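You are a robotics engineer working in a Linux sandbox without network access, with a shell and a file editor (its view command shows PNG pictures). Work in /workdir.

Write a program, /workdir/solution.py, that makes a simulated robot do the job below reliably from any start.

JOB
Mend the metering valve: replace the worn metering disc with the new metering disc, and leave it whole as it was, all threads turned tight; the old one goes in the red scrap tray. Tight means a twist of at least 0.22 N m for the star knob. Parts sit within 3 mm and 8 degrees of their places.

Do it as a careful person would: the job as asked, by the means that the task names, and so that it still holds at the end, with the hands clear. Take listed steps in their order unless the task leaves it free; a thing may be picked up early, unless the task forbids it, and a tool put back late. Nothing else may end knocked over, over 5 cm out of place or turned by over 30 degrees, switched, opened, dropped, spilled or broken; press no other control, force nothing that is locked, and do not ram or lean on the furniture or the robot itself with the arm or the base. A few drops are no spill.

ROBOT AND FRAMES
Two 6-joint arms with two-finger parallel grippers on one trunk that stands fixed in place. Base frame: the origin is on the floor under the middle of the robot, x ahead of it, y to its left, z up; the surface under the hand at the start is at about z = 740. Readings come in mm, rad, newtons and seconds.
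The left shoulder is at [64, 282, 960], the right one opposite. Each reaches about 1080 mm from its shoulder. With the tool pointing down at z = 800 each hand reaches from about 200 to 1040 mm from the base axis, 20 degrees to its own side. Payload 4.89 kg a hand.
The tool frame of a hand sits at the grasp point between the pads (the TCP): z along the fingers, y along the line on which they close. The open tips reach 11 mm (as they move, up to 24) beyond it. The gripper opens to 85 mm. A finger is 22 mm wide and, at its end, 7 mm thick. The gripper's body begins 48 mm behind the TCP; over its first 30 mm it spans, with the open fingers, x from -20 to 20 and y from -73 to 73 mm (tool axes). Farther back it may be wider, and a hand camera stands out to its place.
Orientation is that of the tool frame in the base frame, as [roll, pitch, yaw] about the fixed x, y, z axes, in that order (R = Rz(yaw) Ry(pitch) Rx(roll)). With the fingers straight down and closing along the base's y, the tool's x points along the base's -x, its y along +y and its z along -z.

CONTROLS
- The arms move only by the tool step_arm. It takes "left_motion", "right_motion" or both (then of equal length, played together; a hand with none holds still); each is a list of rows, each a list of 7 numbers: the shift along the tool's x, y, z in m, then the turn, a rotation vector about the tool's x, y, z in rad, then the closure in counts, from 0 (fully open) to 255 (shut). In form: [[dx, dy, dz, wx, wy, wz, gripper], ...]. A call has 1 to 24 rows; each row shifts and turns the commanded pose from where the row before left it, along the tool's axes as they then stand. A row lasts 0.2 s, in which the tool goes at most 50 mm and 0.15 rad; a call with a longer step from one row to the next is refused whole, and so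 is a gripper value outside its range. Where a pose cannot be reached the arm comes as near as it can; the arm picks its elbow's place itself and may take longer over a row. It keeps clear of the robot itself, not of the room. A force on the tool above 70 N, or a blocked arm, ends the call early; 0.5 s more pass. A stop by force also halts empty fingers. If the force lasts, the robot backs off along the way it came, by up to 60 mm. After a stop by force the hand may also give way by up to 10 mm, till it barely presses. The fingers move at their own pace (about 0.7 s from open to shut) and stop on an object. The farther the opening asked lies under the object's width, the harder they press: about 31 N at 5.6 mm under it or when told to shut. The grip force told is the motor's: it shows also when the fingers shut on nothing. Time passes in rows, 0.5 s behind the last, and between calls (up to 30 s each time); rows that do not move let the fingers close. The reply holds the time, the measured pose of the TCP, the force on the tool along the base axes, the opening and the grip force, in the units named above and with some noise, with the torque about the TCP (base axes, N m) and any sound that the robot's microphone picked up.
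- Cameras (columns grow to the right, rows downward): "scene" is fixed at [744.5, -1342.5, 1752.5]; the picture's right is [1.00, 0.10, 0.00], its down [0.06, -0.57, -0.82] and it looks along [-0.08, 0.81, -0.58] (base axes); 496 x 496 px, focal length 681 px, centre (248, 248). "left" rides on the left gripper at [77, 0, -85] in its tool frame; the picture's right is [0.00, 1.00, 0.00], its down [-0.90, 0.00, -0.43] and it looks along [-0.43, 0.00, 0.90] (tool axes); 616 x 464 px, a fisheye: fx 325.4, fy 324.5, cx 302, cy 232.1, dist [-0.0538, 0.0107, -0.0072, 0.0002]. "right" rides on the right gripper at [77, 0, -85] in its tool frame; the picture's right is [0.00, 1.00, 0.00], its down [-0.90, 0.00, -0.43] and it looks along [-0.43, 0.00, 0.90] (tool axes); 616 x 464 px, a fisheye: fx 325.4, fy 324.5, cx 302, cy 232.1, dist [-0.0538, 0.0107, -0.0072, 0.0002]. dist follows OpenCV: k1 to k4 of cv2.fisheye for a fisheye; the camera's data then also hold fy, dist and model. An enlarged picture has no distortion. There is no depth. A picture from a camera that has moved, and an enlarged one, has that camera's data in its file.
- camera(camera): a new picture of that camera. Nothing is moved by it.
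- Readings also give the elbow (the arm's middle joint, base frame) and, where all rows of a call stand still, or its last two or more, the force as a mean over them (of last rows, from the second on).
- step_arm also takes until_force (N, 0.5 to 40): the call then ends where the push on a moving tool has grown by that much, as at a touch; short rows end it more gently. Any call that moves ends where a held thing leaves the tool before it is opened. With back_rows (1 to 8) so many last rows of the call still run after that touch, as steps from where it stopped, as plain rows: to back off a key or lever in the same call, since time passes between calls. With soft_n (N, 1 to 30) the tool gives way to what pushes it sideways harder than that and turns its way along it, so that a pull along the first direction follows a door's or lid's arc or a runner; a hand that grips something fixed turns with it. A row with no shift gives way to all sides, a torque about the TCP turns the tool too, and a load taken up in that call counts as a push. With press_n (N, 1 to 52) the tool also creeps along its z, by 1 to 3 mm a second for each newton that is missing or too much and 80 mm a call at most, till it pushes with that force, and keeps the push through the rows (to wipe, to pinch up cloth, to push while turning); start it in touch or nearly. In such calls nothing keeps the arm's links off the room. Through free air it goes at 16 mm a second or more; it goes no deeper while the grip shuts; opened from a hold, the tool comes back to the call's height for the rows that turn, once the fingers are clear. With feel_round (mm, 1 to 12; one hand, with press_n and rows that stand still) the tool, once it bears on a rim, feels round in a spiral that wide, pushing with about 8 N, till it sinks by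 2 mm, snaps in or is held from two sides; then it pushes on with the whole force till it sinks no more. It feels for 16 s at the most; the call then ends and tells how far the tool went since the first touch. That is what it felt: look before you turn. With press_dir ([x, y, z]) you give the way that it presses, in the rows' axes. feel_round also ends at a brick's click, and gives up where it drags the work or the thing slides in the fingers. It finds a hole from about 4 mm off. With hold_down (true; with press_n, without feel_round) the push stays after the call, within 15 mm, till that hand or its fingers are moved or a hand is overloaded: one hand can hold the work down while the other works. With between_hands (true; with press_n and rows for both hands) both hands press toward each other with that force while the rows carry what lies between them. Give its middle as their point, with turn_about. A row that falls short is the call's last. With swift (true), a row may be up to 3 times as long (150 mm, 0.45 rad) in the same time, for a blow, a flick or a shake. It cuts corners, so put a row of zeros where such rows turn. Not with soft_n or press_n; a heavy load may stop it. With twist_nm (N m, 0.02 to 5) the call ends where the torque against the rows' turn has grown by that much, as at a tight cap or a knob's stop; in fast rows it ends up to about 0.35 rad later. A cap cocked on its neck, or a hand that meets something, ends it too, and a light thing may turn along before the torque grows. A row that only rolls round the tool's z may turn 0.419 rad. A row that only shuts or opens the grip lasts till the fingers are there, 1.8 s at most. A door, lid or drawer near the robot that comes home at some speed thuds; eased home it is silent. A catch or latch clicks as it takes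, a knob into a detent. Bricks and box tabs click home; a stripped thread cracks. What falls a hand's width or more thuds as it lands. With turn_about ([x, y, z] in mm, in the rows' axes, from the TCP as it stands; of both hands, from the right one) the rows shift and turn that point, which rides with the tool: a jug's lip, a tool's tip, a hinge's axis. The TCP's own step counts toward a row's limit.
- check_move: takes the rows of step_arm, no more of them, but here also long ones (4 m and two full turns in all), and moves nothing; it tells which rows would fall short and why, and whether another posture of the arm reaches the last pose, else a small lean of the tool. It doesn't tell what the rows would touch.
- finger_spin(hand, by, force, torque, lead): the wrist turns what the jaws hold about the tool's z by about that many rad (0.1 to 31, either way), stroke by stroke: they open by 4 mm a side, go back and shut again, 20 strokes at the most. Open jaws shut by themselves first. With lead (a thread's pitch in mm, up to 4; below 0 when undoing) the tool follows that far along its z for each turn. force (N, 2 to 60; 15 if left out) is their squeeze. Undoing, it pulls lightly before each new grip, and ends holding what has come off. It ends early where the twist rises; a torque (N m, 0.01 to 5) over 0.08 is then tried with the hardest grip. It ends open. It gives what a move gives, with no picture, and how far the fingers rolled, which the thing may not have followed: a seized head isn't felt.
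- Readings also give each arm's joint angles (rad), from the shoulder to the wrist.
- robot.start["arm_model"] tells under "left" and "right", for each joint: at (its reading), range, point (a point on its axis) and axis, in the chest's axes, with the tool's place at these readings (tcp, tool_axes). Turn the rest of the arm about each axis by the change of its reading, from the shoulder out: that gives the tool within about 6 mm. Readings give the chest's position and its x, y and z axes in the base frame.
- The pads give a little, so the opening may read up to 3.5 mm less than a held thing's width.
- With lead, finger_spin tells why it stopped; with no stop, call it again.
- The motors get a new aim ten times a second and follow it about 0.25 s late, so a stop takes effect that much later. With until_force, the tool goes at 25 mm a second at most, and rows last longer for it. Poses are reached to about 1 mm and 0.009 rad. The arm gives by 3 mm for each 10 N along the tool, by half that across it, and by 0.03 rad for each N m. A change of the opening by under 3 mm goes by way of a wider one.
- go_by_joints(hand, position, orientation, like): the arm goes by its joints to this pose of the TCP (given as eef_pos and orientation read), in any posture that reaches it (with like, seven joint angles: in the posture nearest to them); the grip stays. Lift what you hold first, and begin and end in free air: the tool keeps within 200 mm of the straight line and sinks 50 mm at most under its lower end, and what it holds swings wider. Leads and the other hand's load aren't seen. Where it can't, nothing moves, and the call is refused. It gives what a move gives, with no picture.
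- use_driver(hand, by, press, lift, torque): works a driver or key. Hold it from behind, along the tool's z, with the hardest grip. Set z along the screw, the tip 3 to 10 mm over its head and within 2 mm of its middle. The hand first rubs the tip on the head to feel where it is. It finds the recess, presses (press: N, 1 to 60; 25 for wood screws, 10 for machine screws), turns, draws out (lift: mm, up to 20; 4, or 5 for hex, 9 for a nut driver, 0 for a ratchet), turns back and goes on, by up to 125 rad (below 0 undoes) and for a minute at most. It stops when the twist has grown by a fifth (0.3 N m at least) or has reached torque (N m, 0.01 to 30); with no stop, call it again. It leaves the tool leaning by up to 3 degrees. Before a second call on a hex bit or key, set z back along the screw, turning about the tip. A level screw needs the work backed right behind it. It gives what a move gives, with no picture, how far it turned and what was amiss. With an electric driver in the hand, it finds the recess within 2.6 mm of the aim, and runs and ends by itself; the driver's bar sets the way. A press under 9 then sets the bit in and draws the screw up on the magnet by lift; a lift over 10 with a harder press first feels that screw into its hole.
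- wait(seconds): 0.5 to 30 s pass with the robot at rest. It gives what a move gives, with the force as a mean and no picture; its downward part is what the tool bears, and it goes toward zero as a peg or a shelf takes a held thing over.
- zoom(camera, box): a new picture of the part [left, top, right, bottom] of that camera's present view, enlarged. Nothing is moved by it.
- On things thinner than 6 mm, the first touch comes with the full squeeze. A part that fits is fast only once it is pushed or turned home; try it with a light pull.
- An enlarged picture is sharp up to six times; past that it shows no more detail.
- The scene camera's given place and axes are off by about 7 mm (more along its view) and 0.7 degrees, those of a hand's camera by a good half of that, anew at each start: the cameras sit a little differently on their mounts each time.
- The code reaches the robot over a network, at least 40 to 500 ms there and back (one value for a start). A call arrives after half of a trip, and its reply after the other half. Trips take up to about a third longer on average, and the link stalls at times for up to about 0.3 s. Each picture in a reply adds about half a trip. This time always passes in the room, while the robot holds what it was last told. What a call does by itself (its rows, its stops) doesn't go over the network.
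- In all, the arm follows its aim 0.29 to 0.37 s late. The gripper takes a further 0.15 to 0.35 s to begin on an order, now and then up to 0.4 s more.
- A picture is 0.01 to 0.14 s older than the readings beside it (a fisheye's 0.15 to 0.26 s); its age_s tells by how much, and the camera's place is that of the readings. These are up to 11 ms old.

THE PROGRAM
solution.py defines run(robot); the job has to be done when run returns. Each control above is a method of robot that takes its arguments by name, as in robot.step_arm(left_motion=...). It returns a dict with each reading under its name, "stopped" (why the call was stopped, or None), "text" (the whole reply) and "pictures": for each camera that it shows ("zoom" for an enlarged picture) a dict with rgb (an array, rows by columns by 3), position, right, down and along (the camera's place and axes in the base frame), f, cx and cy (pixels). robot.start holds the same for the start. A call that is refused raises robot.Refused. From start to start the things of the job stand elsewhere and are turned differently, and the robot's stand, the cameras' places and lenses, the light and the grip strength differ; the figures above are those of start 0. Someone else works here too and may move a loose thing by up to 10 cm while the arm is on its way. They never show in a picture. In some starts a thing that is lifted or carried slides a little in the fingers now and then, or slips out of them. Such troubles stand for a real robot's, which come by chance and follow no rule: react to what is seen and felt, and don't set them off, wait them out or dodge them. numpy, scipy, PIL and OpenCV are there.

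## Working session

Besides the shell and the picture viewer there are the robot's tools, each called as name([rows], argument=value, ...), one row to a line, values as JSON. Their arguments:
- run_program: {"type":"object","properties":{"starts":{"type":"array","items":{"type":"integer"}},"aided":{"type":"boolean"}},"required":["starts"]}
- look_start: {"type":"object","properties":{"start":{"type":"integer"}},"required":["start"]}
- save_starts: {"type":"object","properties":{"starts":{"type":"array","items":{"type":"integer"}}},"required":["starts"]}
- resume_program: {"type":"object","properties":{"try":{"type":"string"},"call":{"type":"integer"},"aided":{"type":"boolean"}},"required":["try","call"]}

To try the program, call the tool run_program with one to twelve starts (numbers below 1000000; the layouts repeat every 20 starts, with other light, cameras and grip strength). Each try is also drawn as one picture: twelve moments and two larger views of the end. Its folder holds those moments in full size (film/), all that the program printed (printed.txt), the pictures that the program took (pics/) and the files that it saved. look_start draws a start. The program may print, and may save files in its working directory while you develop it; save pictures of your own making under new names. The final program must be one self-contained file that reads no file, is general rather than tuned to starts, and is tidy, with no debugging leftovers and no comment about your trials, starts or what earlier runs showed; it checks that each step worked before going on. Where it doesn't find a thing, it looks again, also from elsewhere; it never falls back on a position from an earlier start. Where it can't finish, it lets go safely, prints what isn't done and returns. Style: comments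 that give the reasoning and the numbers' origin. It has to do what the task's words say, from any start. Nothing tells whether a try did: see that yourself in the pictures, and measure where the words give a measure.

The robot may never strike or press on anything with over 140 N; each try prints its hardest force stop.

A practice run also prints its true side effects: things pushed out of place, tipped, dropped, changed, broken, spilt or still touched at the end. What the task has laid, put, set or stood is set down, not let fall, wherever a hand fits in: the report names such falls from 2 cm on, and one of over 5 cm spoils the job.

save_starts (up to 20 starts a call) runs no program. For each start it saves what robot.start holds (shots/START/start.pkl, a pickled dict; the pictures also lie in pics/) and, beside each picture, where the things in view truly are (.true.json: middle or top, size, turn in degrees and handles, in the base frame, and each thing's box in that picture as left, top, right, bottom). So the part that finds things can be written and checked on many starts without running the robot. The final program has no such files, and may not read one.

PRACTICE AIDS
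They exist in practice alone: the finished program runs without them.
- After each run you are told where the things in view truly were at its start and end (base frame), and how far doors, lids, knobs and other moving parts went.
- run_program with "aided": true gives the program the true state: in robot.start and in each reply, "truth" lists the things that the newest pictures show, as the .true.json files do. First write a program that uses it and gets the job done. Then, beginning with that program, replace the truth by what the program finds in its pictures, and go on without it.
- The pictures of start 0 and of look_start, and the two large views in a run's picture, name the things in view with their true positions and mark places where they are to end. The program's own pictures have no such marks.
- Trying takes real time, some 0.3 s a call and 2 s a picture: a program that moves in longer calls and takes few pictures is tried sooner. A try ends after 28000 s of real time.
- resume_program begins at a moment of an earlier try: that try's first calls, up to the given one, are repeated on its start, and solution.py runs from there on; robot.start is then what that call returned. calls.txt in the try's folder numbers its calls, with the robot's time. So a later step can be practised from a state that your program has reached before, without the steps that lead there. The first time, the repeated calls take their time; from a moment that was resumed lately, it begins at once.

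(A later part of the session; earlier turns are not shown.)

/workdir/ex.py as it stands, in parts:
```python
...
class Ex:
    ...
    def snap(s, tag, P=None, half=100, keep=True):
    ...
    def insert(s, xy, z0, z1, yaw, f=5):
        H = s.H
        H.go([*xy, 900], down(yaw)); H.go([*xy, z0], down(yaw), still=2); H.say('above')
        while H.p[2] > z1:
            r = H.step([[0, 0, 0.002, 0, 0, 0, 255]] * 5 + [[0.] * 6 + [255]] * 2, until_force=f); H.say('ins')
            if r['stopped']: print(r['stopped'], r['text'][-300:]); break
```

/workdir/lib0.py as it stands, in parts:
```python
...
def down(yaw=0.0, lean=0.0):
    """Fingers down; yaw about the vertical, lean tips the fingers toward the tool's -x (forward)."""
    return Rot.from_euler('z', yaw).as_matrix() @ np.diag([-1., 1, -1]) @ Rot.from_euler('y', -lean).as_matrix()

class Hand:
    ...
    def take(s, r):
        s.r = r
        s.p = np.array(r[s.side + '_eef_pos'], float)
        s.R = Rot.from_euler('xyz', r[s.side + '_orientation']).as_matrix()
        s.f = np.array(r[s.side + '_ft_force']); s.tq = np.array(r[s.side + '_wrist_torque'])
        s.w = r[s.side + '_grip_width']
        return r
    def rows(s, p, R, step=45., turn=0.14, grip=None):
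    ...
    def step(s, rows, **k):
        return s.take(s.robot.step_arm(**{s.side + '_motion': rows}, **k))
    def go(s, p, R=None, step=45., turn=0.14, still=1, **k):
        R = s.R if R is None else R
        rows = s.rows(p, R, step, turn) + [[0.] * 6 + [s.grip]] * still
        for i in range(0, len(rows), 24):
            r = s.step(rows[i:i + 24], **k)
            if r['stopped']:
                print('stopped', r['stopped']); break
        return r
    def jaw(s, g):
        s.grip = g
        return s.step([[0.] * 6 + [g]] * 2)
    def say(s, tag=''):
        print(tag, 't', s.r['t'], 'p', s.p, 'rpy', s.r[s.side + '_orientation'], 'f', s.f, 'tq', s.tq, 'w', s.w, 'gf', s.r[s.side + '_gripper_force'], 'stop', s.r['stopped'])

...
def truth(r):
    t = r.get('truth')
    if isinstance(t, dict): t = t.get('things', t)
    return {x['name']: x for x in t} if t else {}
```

View /workdir/tmp/a.png

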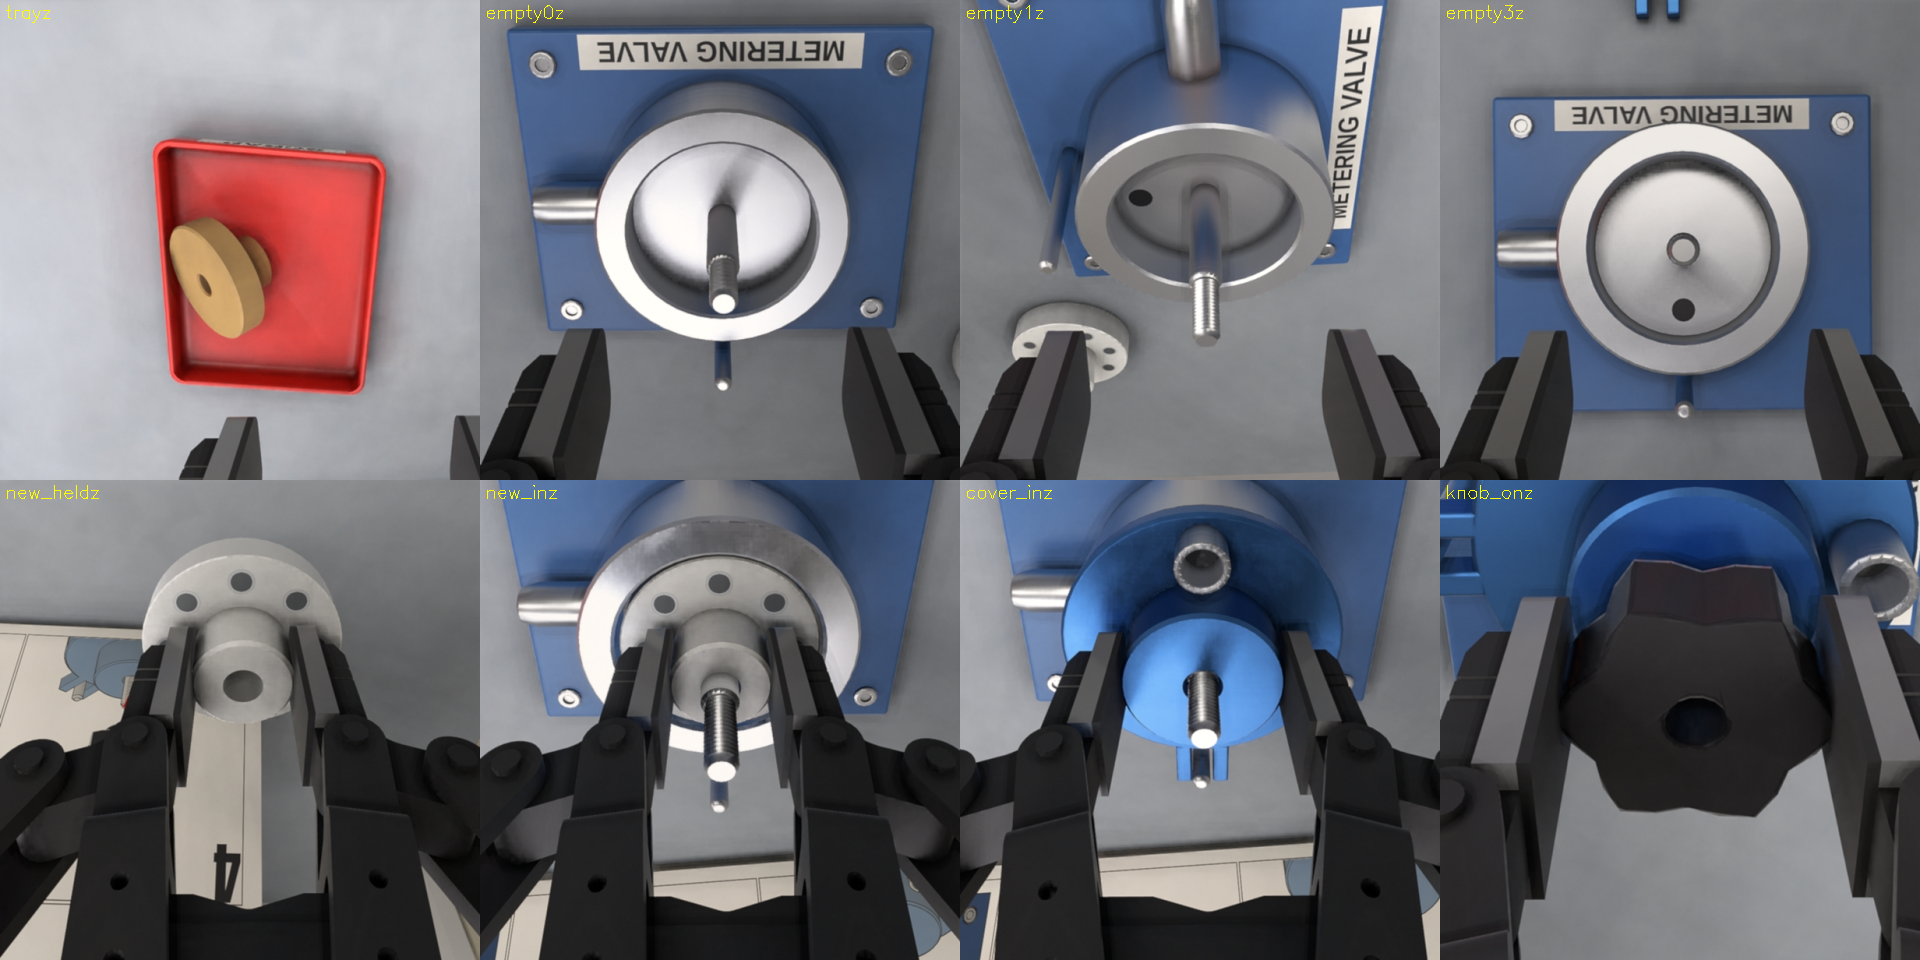

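```bash
cd /workdir; tail -1 runs/007_start3/calls.txt; cat > solution.py <<'EOF'
import sys; sys.path.insert(0, '/workdir')
from ex import *
def extra(r):
    print('   ', [l for l in r['text'].split('\n') if not l.startswith(('left_', 'right_', 'chest', 't:'))], r.get('left_mean force'))
def run(robot):
    E = Ex(robot, 255); H = E.H
    A = 4.8; n = 12
    z = H.p[2]
    H.step([[0, 0, 0.001, 0, 0, 0, 255]] + [[0.] * 6 + [255]] * 3); H.say('pre'); extra(H.r)
    for k in range(12):
        dz = 1.25 * A / 2 / np.pi
        r = H.step([[0, 0, dz / n / 1000, 0, 0, A / n, 255]] * n + [[0.] * 6 + [255]] * 2, twist_nm=0.12); H.say('turned'); extra(r)
        if k in (0, 1, 5): E.snap('s%d' % k)
        if r['stopped']: break
        z = H.p[2]
        H.grip = 90
        H.step([[0.] * 6 + [90]] + [[0, 0, 0, 0, 0, -A / n, 90]] * n + [[0.] * 6 + [90]]); H.say('back')
        H.go([480, 30, z], down(np.radians(90)))
        H.grip = 255; H.step([[0.] * 6 + [255]]); H.say('grip')
    E.snap('stop')
    for k in range(12):
        r = H.step([[0, 0, 0, 0, 0, 0.03, 255]] + [[0.] * 6 + [255]] * 3); H.say('tight'); extra(r)
        if abs(H.tq[2]) > 0.6: break
    E.snap('end')
    H.jaw(60); H.go(H.p + [0, 0, 60])
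    r = robot.check_move(left_motion=H.rows([505, -174, 790], down(0), step=1000, turn=3)); print(r['text'])
EOF
```

```text
247 404.7 s zoom
```

resume_program(try="runs/007_start3", call=247, aided=true)

```text
start 3: the program ran to its end; ended at 517 s after 50 calls; force stops 0; side effects: none; picture: runs/008_start3/film.png
truly, at the start (base frame, mm): new metering disc middle [561.0, 165.0, 756.0], turned 145.0 degrees; valve cover middle [488.0, 30.0, 804.0], turned -90.0 degrees; star knob middle [480.0, 30.0, 827.0], turned -90.0 degrees; scrap top [505.0, -174.0, 744.0], turned -95.0 degrees; red scrap tray middle [505.0, -174.0, 751.0], turned -95.0 degrees; valve leaflet middle [758.0, -5.0, 873.0], turned -84.0 degrees; address label middle [531.0, -460.0, 815.0], turned -90.0 degrees; label feeder middle [576.0, -460.0, 777.0], turned -90.0 degrees
truly, at the end (base frame, mm): valve cover middle [487.0, 30.0, 804.0], turned -90.0 degrees; star knob middle [480.0, 30.0, 827.0], turned 30.0 degrees; worn metering disc middle [499.0, -192.0, 764.0], turned 74.0 degrees; scrap top [505.0, -174.0, 744.0], turned -95.0 degrees; red scrap tray middle [505.0, -174.0, 751.0], turned -95.0 degrees; valve leaflet middle [758.0, -5.0, 873.0], turned -84.0 degrees; address label middle [531.0, -460.0, 815.0], turned -90.0 degrees; label feeder middle [576.0, -460.0, 777.0], turned -90.0 degrees
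236]"] [0.04, -0.21, 1.59]
tight t 496.8 p [480.   30.2 843.5] rpy [-3.14, -0.002, 0.37] f [0.4 0.  0. ] tq [-0.19 -0.4   0.09] w 36.5 gf 42.9 stop None
    ["left joints allow a turn about the tool's z of: [0.698, -5.236]"] [0.03, -0.01, 1.12]
tight t 498.5 p [480.   30.2 843.5] rpy [-3.14, -0.002, 0.338] f [-2.8  1.5  3.8] tq [-0.02  0.18  0.3 ] w 36.5 gf 42.9 stop None
    ["left joints allow a turn about the tool's z of: [0.698, -5.236]"] [-0.23, -0.08, 1.16]
tight t 500.3 p [480.   30.2 843.4] rpy [-3.138, -0.004, 0.314] f [-1.  -0.1  0.9] tq [-0.34 -0.37  0.05] w 36.5 gf 42.7 stop None
    ["left joints allow a turn about the tool's z of: [0.698, -5.236]"] [-0.01, -0.55, 1.29]
tight t 502.0 p [479.9  30.2 843.2] rpy [-3.138, -0.004, 0.283] f [1.3 0.1 0. ] tq [0.54 0.23 0.16] w 36.5 gf 42.6 stop None
    ["left joints allow a turn about the tool's z of: [0.698, -5.411]"] [-0.09, -0.21, 1.38]
tight t 503.7 p [479.9  30.2 843.2] rpy [-3.14, -0.002, 0.251] f [ 1.8 -2.7  0. ] tq [ 0.14 -0.38 -0.07] w 36.5 gf 42.6 stop None
    ["left joints allow a turn about the tool's z of: [0.524, -5.411]"] [0.11, -0.65, 0.12]
tight t 505.6 p [479.9  30.2 843.2] rpy [3.141, -0.002, 0.222] f [ 2.5 -3.4 -0.8] tq [ 0.61 -0.15 -0.03] w 36.5 gf 42.8 stop None
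    ["left joints allow a turn about the tool's z of: [0.524, -5.411]"] [0.32, -0.4, -0.12]
tight t 507.5 p [479.9  30.2 843.2] rpy [-3.142, -0.002, 0.192] f [ 1.3 -2.6  0.2] tq [ 0.13 -0.29 -0.01] w 36.5 gf 42.9 stop None
    ["left joints allow a turn about the tool's z of: [0.524, -5.411]"] [-0.35, -0.3, -0.11]
tight t 509.1 p [479.8  30.2 843.2] rpy [-3.142, -0.002, 0.162] f [ 0.5  0.1 -1.1] tq [0.58 0.09 0.26] w 37.3 gf 42.5 stop None
    ["left joints allow a turn about the tool's z of: [0.524, -5.411]"] [-0.18, 0.14, -0.07]
tight t 510.9 p [479.8  30.2 843.2] rpy [-3.142, 0.0, 0.136] f [ 0.3 -0.4  0.7] tq [-0.49 -0.11  0.16] w 37.3 gf 42.8 stop None
    ["left joints allow a turn about the tool's z of: [0.524, -5.411]"] [-0.25, -0.47, -0.16]
tight t 512.5 p [479.8  30.2 843.2] rpy [3.142, 0.0, 0.108] f [-0.9  2.5 -0.3] tq [-0.51  0.24  0.57] w 37.3 gf 43.4 stop None
    ["left joints allow a turn about the tool's z of: [0.524, -5.585]"] [-0.2, -0.34, 0.1]
end {'new ': ([480.0, 30.0, 792.0], 135.0, 0, [776.0, 808.0]), 'valv': ([487.0, 30.0, 804.0], -90.0, 0, [792.0, 817.0]), 'star': ([480.0, 30.0, 827.0], 30.0, 0, [817.0, 838.0]), 'worn': ([499.0, -192.0, 764.0], 74.0, 133, [725.0, 804.0])}
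every row is in reach
```

```bash
cd /workdir; grep -v "^chest" runs/008_start3/printed.txt | sed -e 's/"left joints allow a turn about the tool.s z of//' | cut -c1-260 | head -48
```

```text
pre t 405.8 p [480.   30.6 851.9] rpy [-3.138, 0.003, -1.574] f [0.4 0.9 2.8] tq [-0.03  0.13 -0.05] w 38.8 gf 41.2 stop None
    [: [5.061, -0.873]"] [0.07, 0.43, 2.42]
turned t 409.6 p [479.4  30.  850.7] rpy [-3.14, -0.009, -0.093] f [-1.3 -1.8  2.7] tq [-0.12  0.02  0.04] w 38.8 gf 40.5 stop None
    [: [0.349, -5.76]"] [-0.96, -2.81, 2.72]
s0 {'new ': ([480.0, 30.0, 792.0], 135.0, 0, [776.0, 808.0]), 'valv': ([487.0, 30.0, 804.0], -90.0, 0, [792.0, 817.0]), 'star': ([480.0, 30.0, 834.0], 143.0, 0, [824.0, 845.0]), 'worn': ([499.0, -192.0, 764.0], 74.0, 133, [725.0, 804.0])}
back t 414.5 p [479.5  30.6 849.9] rpy [-3.141, 0.003, -1.569] f [ 0.2 -0.6 -1. ] tq [ 0.01  0.02 -0.01] w 55.3 gf 0.0 stop None
grip t 418.2 p [480.   30.2 850.8] rpy [-3.14, 0.002, -1.571] f [ 1.2  0.  -0.3] tq [0.02 0.16 0.  ] w 39.5 gf 42.2 stop None
turned t 421.9 p [479.9  30.1 849.9] rpy [-3.14, -0.002, -0.094] f [-3.7  1.5  3.2] tq [-0.05 -0.04  0.05] w 39.2 gf 42.0 stop None
    [: [0.349, -5.76]"] [-3.36, 1.41, 3.47]
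s1 {'new ': ([480.0, 30.0, 792.0], 135.0, 0, [776.0, 808.0]), 'valv': ([487.0, 30.0, 804.0], -90.0, 0, [792.0, 817.0]), 'star': ([480.0, 30.0, 833.0], -131.0, 0, [823.0, 844.0]), 'worn': ([499.0, -192.0, 764.0], 74.0, 133, [725.0, 804.0])}
back t 426.8 p [480.4  29.8 850. ] rpy [-3.138, 0.007, -1.573] f [-0.6 -0.9  0.1] tq [ 0.02 -0.01  0.04] w 54.7 gf 0.1 stop None
grip t 430.5 p [480.   30.2 849.5] rpy [-3.14, -0.002, -1.574] f [ 0.7  0.1 -0.6] tq [0.01 0.03 0.03] w 39.4 gf 42.3 stop None
turned t 434.2 p [479.9  30.1 848.1] rpy [3.141, 0.002, -0.093] f [ 0.3  0.5 -0.1] tq [0.02 0.   0.03] w 39.4 gf 41.6 stop None
    [: [0.349, -5.76]"] [0.24, -0.12, 0.06]
back t 438.3 p [479.8  30.1 847.9] rpy [3.14, -0.004, -1.574] f [0.5 1.1 0.5] tq [0.02 0.03 0.02] w 55.4 gf 0.1 stop None
grip t 441.9 p [480.   30.  848.2] rpy [3.141, 0.002, -1.569] f [ 1.1 -0.4  0.7] tq [ 0.    0.01 -0.02] w 40.1 gf 42.6 stop None
turned t 445.7 p [480.2  30.1 847.3] rpy [-3.141, 0.001, -0.093] f [0.3 0.1 3. ] tq [-0.03  0.03  0.03] w 40.1 gf 42.6 stop None
    [: [0.349, -5.76]"] [0.01, 0.24, 2.66]
back t 449.8 p [480.6  29.8 847.2] rpy [-3.142, 0.001, -1.569] f [-0.4 -0.2  0.1] tq [ 0.01 -0.02  0.02] w 55.4 gf 0.1 stop None
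grip t 453.5 p [480.   30.  847.5] rpy [-3.14, 0.001, -1.571] f [0.6 0.2 0. ] tq [-0.01  0.04  0.06] w 39.5 gf 42.5 stop None
turned t 457.2 p [479.8  30.  846.7] rpy [-3.141, 0.0, -0.091] f [-0.4 -1.1  2.9] tq [ 0.03 -0.02  0.  ] w 39.5 gf 42.4 stop None
    [: [0.349, -5.76]"] [-0.22, 0.4, 2.97]
back t 461.7 p [479.5  30.2 845.8] rpy [-3.14, 0.0, -1.573] f [ 0.4  0.6 -0.8] tq [0. 0. 0.] w 55.1 gf 0.1 stop None
grip t 465.4 p [480.   30.  846.8] rpy [-3.142, 0.0, -1.569] f [ 0.3 -0.3 -0.3] tq [-0.01  0.    0.02] w 38.8 gf 42.7 stop None
turned t 469.1 p [480.2  30.  845.7] rpy [3.142, 0.0, -0.086] f [-0.1 -0.8 -0.5] tq [-0.02 -0.02 -0.04] w 38.8 gf 41.9 stop None
    [: [0.349, -5.76]"] [0.42, -0.33, 0.27]
s5 {'new ': ([480.0, 30.0, 792.0], 135.0, 0, [776.0, 808.0]), 'valv': ([487.0, 30.0, 804.0], -90.0, 0, [792.0, 817.0]), 'star': ([480.0, 30.0, 829.0], -152.0, 0, [819.0, 840.0]), 'worn': ([499.0, -192.0, 764.0], 74.0, 133, [725.0, 804.0])}
back t 473.6 p [480.2  29.9 845.5] rpy [3.142, 0.002, -1.568] f [0.3 0.  0.8] tq [-0.01  0.   -0.06] w 55.7 gf 0.0 stop None
grip t 477.1 p [480.1  29.9 845.3] rpy [-3.142, 0.002, -1.569] f [0.2 0.  0.1] tq [0. 0. 0.] w 37.4 gf 41.0 stop None
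turned t 480.9 p [480.1  29.9 844.3] rpy [3.142, 0.002, -0.087] f [ 1.2 -0.1 -1.4] tq [-0.02 -0.01 -0.01] w 37.4 gf 41.0 stop None
    [: [0.349, -5.76]"] [0.15, -0.02, 0.03]
back t 485.0 p [480.2  29.8 844.4] rpy [-3.14, -0.002, -1.571] f [-0.1  0.  -1.1] tq [0.   0.01 0.02] w 54.8 gf 0.0 stop None
grip t 488.0 p [480.   29.8 844.3] rpy [3.142, -0.002, -1.575] f [-0.5  0.1 -0.3] tq [ 0.01  0.04 -0.02] w 37.0 gf 43.1 stop None
turned t 491.3 p [480.   30.2 843.6] rpy [-3.141, -0.002, 0.443] f [ 4.6 -1.8  0.5] tq [ 0.06  0.04 -0.18] w 37.0 gf 42.4 stop stopped in row 13 (left hand): the torque grew by the amount asked; the commanded pose is now the measured one
    [: [0.873, -5.236]", 'stopped in row 13 (left hand): the torque grew by the amount asked; the commanded pose is now the measured one'] None
stop {'new ': ([480.0, 30.0, 792.0], 135.0, 0, [776.0, 808.0]), 'valv': ([487.0, 30.0, 804.0], -90.0, 0, [792.0, 817.0]), 'star': ([480.0, 30.0, 827.0], 48.0, 0, [817.0, 838.0]), 'worn': ([499.0, -192.0, 764.0], 74.0, 133, [725.0, 804.0])}
tight t 493.4 p [480.   30.2 843.6] rpy [-3.14, -0.002, 0.431] f [ 1.3 -0.7 -0.2] tq [-0.03 -0.3   0.1 ] w 37.0 gf 43.2 stop None
    [: [0.698, -5.236]"] [0.16, -0.2, 0.69]
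tight t 495.1 p [480.   30.2 843.5] rpy [-3.14, -0.002, 0.398] f [ 0.5 -0.7  0.6] tq [0.27 0.43 0.05] w 36.5 gf 42.3 stop None
    [: [0.698, -5.236]"] [0.04, -0.21, 1.59]
tight t 496.8 p [480.   30.2 843.5] rpy [-3.14, -0.002, 0.37] f [0.4 0.  0. ] tq [-0.19 -0.4   0.09] w 36.5 gf 42.9 stop None
    [: [0.698, -5.236]"] [0.03, -0.01, 1.12]
tight t 498.5 p [480.   30.2 843.5] rpy [-3.14, -0.002, 0.338] f [-2.8  1.5  3.8] tq [-0.02  0.18  0.3 ] w 36.5 gf 42.9 stop None
    [: [0.698, -5.236]"] [-0.23, -0.08, 1.16]
tight t 500.3 p [480.   30.2 843.4] rpy [-3.138, -0.004, 0.314] f [-1.  -0.1  0.9] tq [-0.34 -0.37  0.05] w 36.5 gf 42.7 stop None
    [: [0.698, -5.236]"] [-0.01, -0.55, 1.29]
tight t 502.0 p [479.9  30.2 843.2] rpy [-3.138, -0.004, 0.283] f [1.3 0.1 0. ] tq [0.54 0.23 0.16] w 36.5 gf 42.6 stop None
    [: [0.698, -5.411]"] [-0.09, -0.21, 1.38]
```

```bash
cd /workdir; grep -n camera runs/008_start3/calls.txt | tail -3; cat > solution.py <<'EOF'
import sys; sys.path.insert(0, '/workdir')
from ex import *
def extra(r):
    return [l for l in r['text'].split('\n') if not l.startswith(('left', 'right_', 'chest', 't:'))]
def run(robot):
    E = Ex(robot, 255); H = E.H
    for k in range(14):
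        r = H.step([[0, 0, 0, 0, 0, 0.025, 255]]*2 + [[0.] * 6 + [255]] * 1)
        ex = extra(r)
        tq = []
        for i in range(12):
            r = H.take(robot.wait(seconds=0.5)); tq.append(H.tq); ex += extra(r)
        tq = np.array(tq)
        T = truth(robot.camera(camera='left')) if k % 2 else {}
        print(k, H.r['left_orientation'][2], T.get('star knob', {}).get('yaw'), H.w, 'mean', tq.mean(0).round(2), 'sd', tq.std(0).round(2), tq[:, 2], ex)
    print(r['text'])
EOF
```

```text
272:272 469.4 s camera
281:281 491.6 s camera
294:294 512.9 s camera
```

resume_program(try="runs/008_start3", call=281, aided=true)

```text
start 3: the program ran to its end; ended at 735 s after 189 calls; force stops 0; side effects: mv knob is still touched; picture: runs/009_start3/film.png
truly, at the start (base frame, mm): new metering disc middle [561.0, 165.0, 756.0], turned 145.0 degrees; valve cover middle [488.0, 30.0, 804.0], turned -90.0 degrees; star knob middle [480.0, 30.0, 827.0], turned -90.0 degrees; scrap top [505.0, -174.0, 744.0], turned -95.0 degrees; red scrap tray middle [505.0, -174.0, 751.0], turned -95.0 degrees; valve leaflet middle [758.0, -5.0, 873.0], turned -84.0 degrees; address label middle [531.0, -460.0, 815.0], turned -90.0 degrees; label feeder middle [576.0, -460.0, 777.0], turned -90.0 degrees
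truly, at the end (base frame, mm): valve cover middle [487.0, 30.0, 804.0], turned -90.0 degrees; star knob middle [480.0, 30.0, 827.0], turned 8.0 degrees; worn metering disc middle [499.0, -192.0, 764.0], turned 74.0 degrees; scrap top [505.0, -174.0, 744.0], turned -95.0 degrees; red scrap tray middle [505.0, -174.0, 751.0], turned -95.0 degrees; valve leaflet middle [758.0, -5.0, 873.0], turned -84.0 degrees; address label middle [531.0, -460.0, 815.0], turned -90.0 degrees; label feeder middle [576.0, -460.0, 777.0], turned -90.0 degrees
5] [ 0.27  0.19 -0.01  0.21  0.04 -0.14 -0.12 -0.09  0.23 -0.12  0.   -0.12] []
2 0.271 None 36.8 mean [-0.09 -0.1   0.04] sd [0.5  0.22 0.13] [ 0.05 -0.12 -0.08 -0.06  0.   -0.08  0.14  0.1  -0.04  0.24  0.05  0.29] []
3 0.218 35.0 36.8 mean [0.03 0.02 0.09] sd [0.53 0.22 0.19] [-0.16  0.36  0.17  0.27  0.31 -0.1   0.33 -0.08  0.14  0.01 -0.05 -0.12] []
4 0.169 None 36.8 mean [ 0.22 -0.07  0.04] sd [0.47 0.2  0.18] [-0.11  0.37  0.   -0.12 -0.08  0.18  0.02 -0.1  -0.07 -0.12  0.19  0.36] []
5 0.12 30.0 36.8 mean [ 0.02 -0.01  0.14] sd [0.65 0.11 0.16] [ 0.26  0.07  0.08  0.25 -0.09  0.13  0.08 -0.02  0.39  0.34 -0.1   0.25] []
6 0.072 None 36.8 mean [-0.13  0.01  0.14] sd [0.47 0.21 0.21] [ 0.01  0.38  0.41  0.45  0.02  0.04 -0.11 -0.09 -0.14  0.23  0.1   0.4 ] []
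7 0.021 24.0 36.9 mean [-0.17  0.04  0.25] sd [0.58 0.15 0.24] [ 0.62  0.31  0.38  0.47 -0.01 -0.07 -0.05  0.49  0.44  0.4   0.03 -0.02] []
8 -0.028 None 36.8 mean [-0.44 -0.    0.45] sd [0.32 0.21 0.1 ] [0.55 0.31 0.49 0.5  0.54 0.57 0.52 0.32 0.37 0.27 0.46 0.49] []
9 -0.075 19.0 37.0 mean [-0.2  -0.01  0.34] sd [0.46 0.19 0.22] [ 0.17  0.03  0.02  0.63  0.4   0.52  0.49  0.55  0.39  0.49 -0.02  0.35] []
10 -0.127 None 37.1 mean [-0.26  0.13  0.35] sd [0.53 0.24 0.24] [ 0.78  0.56  0.55  0.04  0.36  0.49  0.29  0.55  0.    0.37 -0.04  0.29] []
11 -0.173 13.0 37.1 mean [ 0.09 -0.11  0.4 ] sd [0.49 0.23 0.24] [0.32 0.65 0.7  0.06 0.58 0.15 0.07 0.6  0.68 0.07 0.36 0.5 ] []
12 -0.225 None 37.1 mean [-0.24  0.12  0.53] sd [0.53 0.33 0.23] [0.57 0.68 0.63 0.75 0.59 0.02 0.59 0.67 0.66 0.49 0.05 0.64] []
13 -0.269 8.0 37.1 mean [ 0.08 -0.03  0.42] sd [0.57 0.38 0.21] [0.53 0.48 0.49 0.57 0.29 0.26 0.66 0.26 0.   0.21 0.54 0.77] []
t: 734.2
left_eef_pos: [479.8, 30.1, 843.0]
left_orientation: [-3.142, 0.007, -0.269]
left_ft_force: [0.0, 1.1, -0.6]
left_mean force: [-1.22, 0.22, 0.04]
left_wrist_torque: [-0.5, 0.17, 0.77]
left_grip_width: 37.1
left_gripper_force: 42.9
left_joint angles: [0.511, 0.408, 0.0, 1.902, 2.306, 1.569, -2.899]
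left_elbow: [202.7, 332.5, 1350.8]
right_eef_pos: [605.2, -183.7, 1042.1]
right_orientation: [3.142, 0.0, -3.142]
right_ft_force: [0.0, 1.2, -0.7]
right_mean force: [-0.19, 0.07, 0.21]
right_wrist_torque: [0.02, 0.03, -0.03]
right_grip_width: 85.1
right_gripper_force: 0.0
right_joint angles: [0.182, 0.23, 0.0, 1.571, 1.801, 1.571, 0.182]
right_elbow: [151.5, -396.9, 1373.6]
chest position: [0.0, 0.1, 959.9]
chest axes: [[1.0, 0.0, 0.0], [0.0, 1.0, 0.0], [0.0, 0.0, 1.0]]
```

```bash
cd /workdir; head -24 runs/009_start3/printed.txt | cut -c1-300
```

```text
0 0.365 None 36.8 mean [0.06 0.04 0.04] sd [0.21 0.3  0.03] [ 0.1   0.03  0.03  0.05  0.02 -0.01  0.01  0.04  0.05  0.04  0.02  0.1 ] []
1 0.314 41.0 36.8 mean [ 0.04 -0.04  0.03] sd [0.45 0.24 0.15] [ 0.27  0.19 -0.01  0.21  0.04 -0.14 -0.12 -0.09  0.23 -0.12  0.   -0.12] []
2 0.271 None 36.8 mean [-0.09 -0.1   0.04] sd [0.5  0.22 0.13] [ 0.05 -0.12 -0.08 -0.06  0.   -0.08  0.14  0.1  -0.04  0.24  0.05  0.29] []
3 0.218 35.0 36.8 mean [0.03 0.02 0.09] sd [0.53 0.22 0.19] [-0.16  0.36  0.17  0.27  0.31 -0.1   0.33 -0.08  0.14  0.01 -0.05 -0.12] []
4 0.169 None 36.8 mean [ 0.22 -0.07  0.04] sd [0.47 0.2  0.18] [-0.11  0.37  0.   -0.12 -0.08  0.18  0.02 -0.1  -0.07 -0.12  0.19  0.36] []
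5 0.12 30.0 36.8 mean [ 0.02 -0.01  0.14] sd [0.65 0.11 0.16] [ 0.26  0.07  0.08  0.25 -0.09  0.13  0.08 -0.02  0.39  0.34 -0.1   0.25] []
6 0.072 None 36.8 mean [-0.13  0.01  0.14] sd [0.47 0.21 0.21] [ 0.01  0.38  0.41  0.45  0.02  0.04 -0.11 -0.09 -0.14  0.23  0.1   0.4 ] []
7 0.021 24.0 36.9 mean [-0.17  0.04  0.25] sd [0.58 0.15 0.24] [ 0.62  0.31  0.38  0.47 -0.01 -0.07 -0.05  0.49  0.44  0.4   0.03 -0.02] []
8 -0.028 None 36.8 mean [-0.44 -0.    0.45] sd [0.32 0.21 0.1 ] [0.55 0.31 0.49 0.5  0.54 0.57 0.52 0.32 0.37 0.27 0.46 0.49] []
9 -0.075 19.0 37.0 mean [-0.2  -0.01  0.34] sd [0.46 0.19 0.22] [ 0.17  0.03  0.02  0.63  0.4   0.52  0.49  0.55  0.39  0.49 -0.02  0.35] []
10 -0.127 None 37.1 mean [-0.26  0.13  0.35] sd [0.53 0.24 0.24] [ 0.78  0.56  0.55  0.04  0.36  0.49  0.29  0.55  0.    0.37 -0.04  0.29] []
11 -0.173 13.0 37.1 mean [ 0.09 -0.11  0.4 ] sd [0.49 0.23 0.24] [0.32 0.65 0.7  0.06 0.58 0.15 0.07 0.6  0.68 0.07 0.36 0.5 ] []
12 -0.225 None 37.1 mean [-0.24  0.12  0.53] sd [0.53 0.33 0.23] [0.57 0.68 0.63 0.75 0.59 0.02 0.59 0.67 0.66 0.49 0.05 0.64] []
13 -0.269 8.0 37.1 mean [ 0.08 -0.03  0.42] sd [0.57 0.38 0.21] [0.53 0.48 0.49 0.57 0.29 0.26 0.66 0.26 0.   0.21 0.54 0.77] []
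t: 734.2
left_eef_pos: [479.8, 30.1, 843.0]
left_orientation: [-3.142, 0.007, -0.269]
left_ft_force: [0.0, 1.1, -0.6]
left_mean force: [-1.22, 0.22, 0.04]
left_wrist_torque: [-0.5, 0.17, 0.77]
left_grip_width: 37.1
left_gripper_force: 42.9
left_joint angles: [0.511, 0.408, 0.0, 1.902, 2.306, 1.569, -2.899]
left_elbow: [202.7, 332.5, 1350.8]
```

```bash
cd /workdir; cat > solution.py <<'EOF'
import sys; sys.path.insert(0, '/workdir')
from ex import *
def extra(r):
    return [l for l in r['text'].split('\n') if not l.startswith(('left', 'right_', 'chest', 't:'))]
def run(robot):
    E = Ex(robot, 255); H = E.H
    def yaw(): return truth(robot.camera(camera='left')).get('star knob', {}).get('yaw')
    H.jaw(90); H.go([480, 30, 843.5], down(0))
    for tq in (0.3, 0.3, 0.45):
        r = H.take(robot.finger_spin(hand='left', by=3, force=30, lead=1.25, torque=tq)); H.say('spin'); print(extra(r), yaw())
    H.go([480, 30, 843.5], down(0)); H.jaw(255)
    for k in range(12):
        tq = []
        for i in range(4):
            r = H.step([[0, 0, 0, 0, 0, 0.03, 255]]); tq.append(H.tq[2]); ex = extra(r)
            if ex: print(ex)
        print(k, H.r['t'], H.r['left_orientation'][2], yaw(), H.w, tq)
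EOF
```

```text
(no output)
```

resume_program(try="runs/008_start3", call=281, aided=true)

```text
start 3: the program ran to its end; ended at 610 s after 70 calls; force stops 0; side effects: mv knob is still touched; picture: runs/010_start3/film.png
truly, at the start (base frame, mm): new metering disc middle [561.0, 165.0, 756.0], turned 145.0 degrees; valve cover middle [488.0, 30.0, 804.0], turned -90.0 degrees; star knob middle [480.0, 30.0, 827.0], turned -90.0 degrees; scrap top [505.0, -174.0, 744.0], turned -95.0 degrees; red scrap tray middle [505.0, -174.0, 751.0], turned -95.0 degrees; valve leaflet middle [758.0, -5.0, 873.0], turned -84.0 degrees; address label middle [531.0, -460.0, 815.0], turned -90.0 degrees; label feeder middle [576.0, -460.0, 777.0], turned -90.0 degrees
truly, at the end (base frame, mm): valve cover middle [487.0, 30.0, 804.0], turned -90.0 degrees; star knob middle [480.0, 30.0, 827.0], turned 7.0 degrees; worn metering disc middle [499.0, -192.0, 764.0], turned 74.0 degrees; scrap top [505.0, -174.0, 744.0], turned -95.0 degrees; red scrap tray middle [505.0, -174.0, 751.0], turned -95.0 degrees; valve leaflet middle [758.0, -5.0, 873.0], turned -84.0 degrees; address label middle [531.0, -460.0, 815.0], turned -90.0 degrees; label feeder middle [576.0, -460.0, 777.0], turned -90.0 degrees
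spin t 513.2 p [479.7  30.  843.4] rpy [3.14, 0.002, 3.042] f [-0.5  0.4 -0.1] tq [-0.02  0.   -0.05] w 58.4 gf 0.0 stop the twist at the wrist rose to the torque asked for
['fingers rolled: 0.0', 'strokes: 2', 'stopped: the twist at the wrist rose to the torque asked for'] 38.0
spin t 527.5 p [479.3  30.  842.7] rpy [3.14, 0.002, 2.946] f [-0.6  0.1 -0.8] tq [-0.02 -0.02  0.02] w 58.4 gf 0.1 stop the twist at the wrist rose to the torque asked for
['fingers rolled: 0.0', 'strokes: 2', 'stopped: the twist at the wrist rose to the torque asked for'] 34.0
spin t 542.7 p [479.2  30.2 842.7] rpy [3.14, 0.002, 2.608] f [-0.4 -0.2 -0.3] tq [ 0.02 -0.02 -0.02] w 58.7 gf 0.0 stop the twist at the wrist rose to the torque asked for
['fingers rolled: 0.297', 'strokes: 2', 'stopped: the twist at the wrist rose to the torque asked for'] 35.0
0 552.4 3.031 30.0 38.9 [np.float64(0.49), np.float64(0.38), np.float64(0.5), np.float64(0.41)]
1 558.2 2.913 25.0 39.5 [np.float64(0.49), np.float64(0.43), np.float64(0.7), np.float64(0.52)]
2 563.1 2.794 24.0 40.0 [np.float64(0.55), np.float64(0.59), np.float64(0.65), np.float64(0.59)]
3 568.3 2.671 23.0 39.5 [np.float64(0.49), np.float64(0.44), np.float64(0.42), np.float64(0.3)]
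4 574.1 2.546 23.0 38.9 [np.float64(0.35), np.float64(-0.18), np.float64(0.26), np.float64(0.13)]
5 579.1 2.414 23.0 37.7 [np.float64(0.1), np.float64(0.09), np.float64(0.01), np.float64(-0.06)]
6 584.6 2.319 21.0 37.0 [np.float64(0.03), np.float64(-0.03), np.float64(0.77), np.float64(0.59)]
7 589.8 2.206 16.0 37.6 [np.float64(0.79), np.float64(0.75), np.float64(0.68), np.float64(0.73)]
8 594.8 2.087 11.0 38.3 [np.float64(0.96), np.float64(0.81), np.float64(0.91), np.float64(0.98)]
9 599.8 1.965 9.0 38.9 [np.float64(1.12), np.float64(0.91), np.float64(0.9), np.float64(0.94)]
10 604.6 1.836 8.0 39.6 [np.float64(0.86), np.float64(0.84), np.float64(0.8), np.float64(0.77)]
11 609.5 1.716 7.0 40.1 [np.float64(0.72), np.float64(0.64), np.float64(0.6), np.float64(0.61)]
```

```bash
cd /workdir; cat > solution.py <<'EOF'
import sys; sys.path.insert(0, '/workdir')
from ex import *
def extra(r):
    return [l for l in r['text'].split('\n') if not l.startswith(('left', 'right', 'chest', 't:'))]
def run(robot):
    E = Ex(robot, 0); H = E.H
    last = {}
    T = truth(robot.start)
    V = np.array(T['star knob']['centre']); a = np.radians(T['star knob']['yaw'] + 90)
    U = np.array([np.cos(a), np.sin(a)]); W = np.array([-U[1], U[0]])
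    state = {'rel': None}
    def log(tag):
        T.update(truth(H.r))
        for k, v in T.items():
            if k in ('new metering disc',): continue
            c = (v.get('centre'), v.get('yaw'))
            if k in last and last[k] != c: print('MOVED', tag, H.r['t'], k, last[k], c)
            last[k] = c
        d = T['new metering disc']
        print(tag, H.r['t'], 'z', H.p[2], 'disc', d['centre'], d['yaw'], d['tilt'], 'rel', (H.R.T @ (np.array(d['centre']) - H.p)).round(0), 'w', H.w, H.r['left_gripper_force'], extra(H.r))
    log('start')
    spots = [V[:2] - 150 * U + 20 * W, V[:2] - 60 * U + 200 * W]
    for k in range(4):
        H.grip = 70
        for i in range(3):
            xy = T['new metering disc']['centre'][:2]
            H.go([*xy, 900 if i == 0 else 830], down(a)); 
            if i == 0: robot.camera(camera='left')
            log('over')
            if i and xy == T['new metering disc']['centre'][:2]: break
        if T['new metering disc']['tilt'] > 5: print('TILTED'); return
        H.go([*xy, 781], down(a), step=15); log('at')
        H.jaw(255); log('grip')
        H.go([*xy, 800], step=10); log('up20')
        H.go([*xy, 900], step=25); log('up120')
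        H.go([*V[:2], 900], step=25); log('valve')
        if H.w > 10:
            H.go([*spots[k % 2], 900], step=25); log('spot')
            H.go([*spots[k % 2], 783], step=25); log('down')
        H.jaw(70); H.go(H.p + [0, 0, 60]); log('free')
EOF
```

```text
(no output)
```

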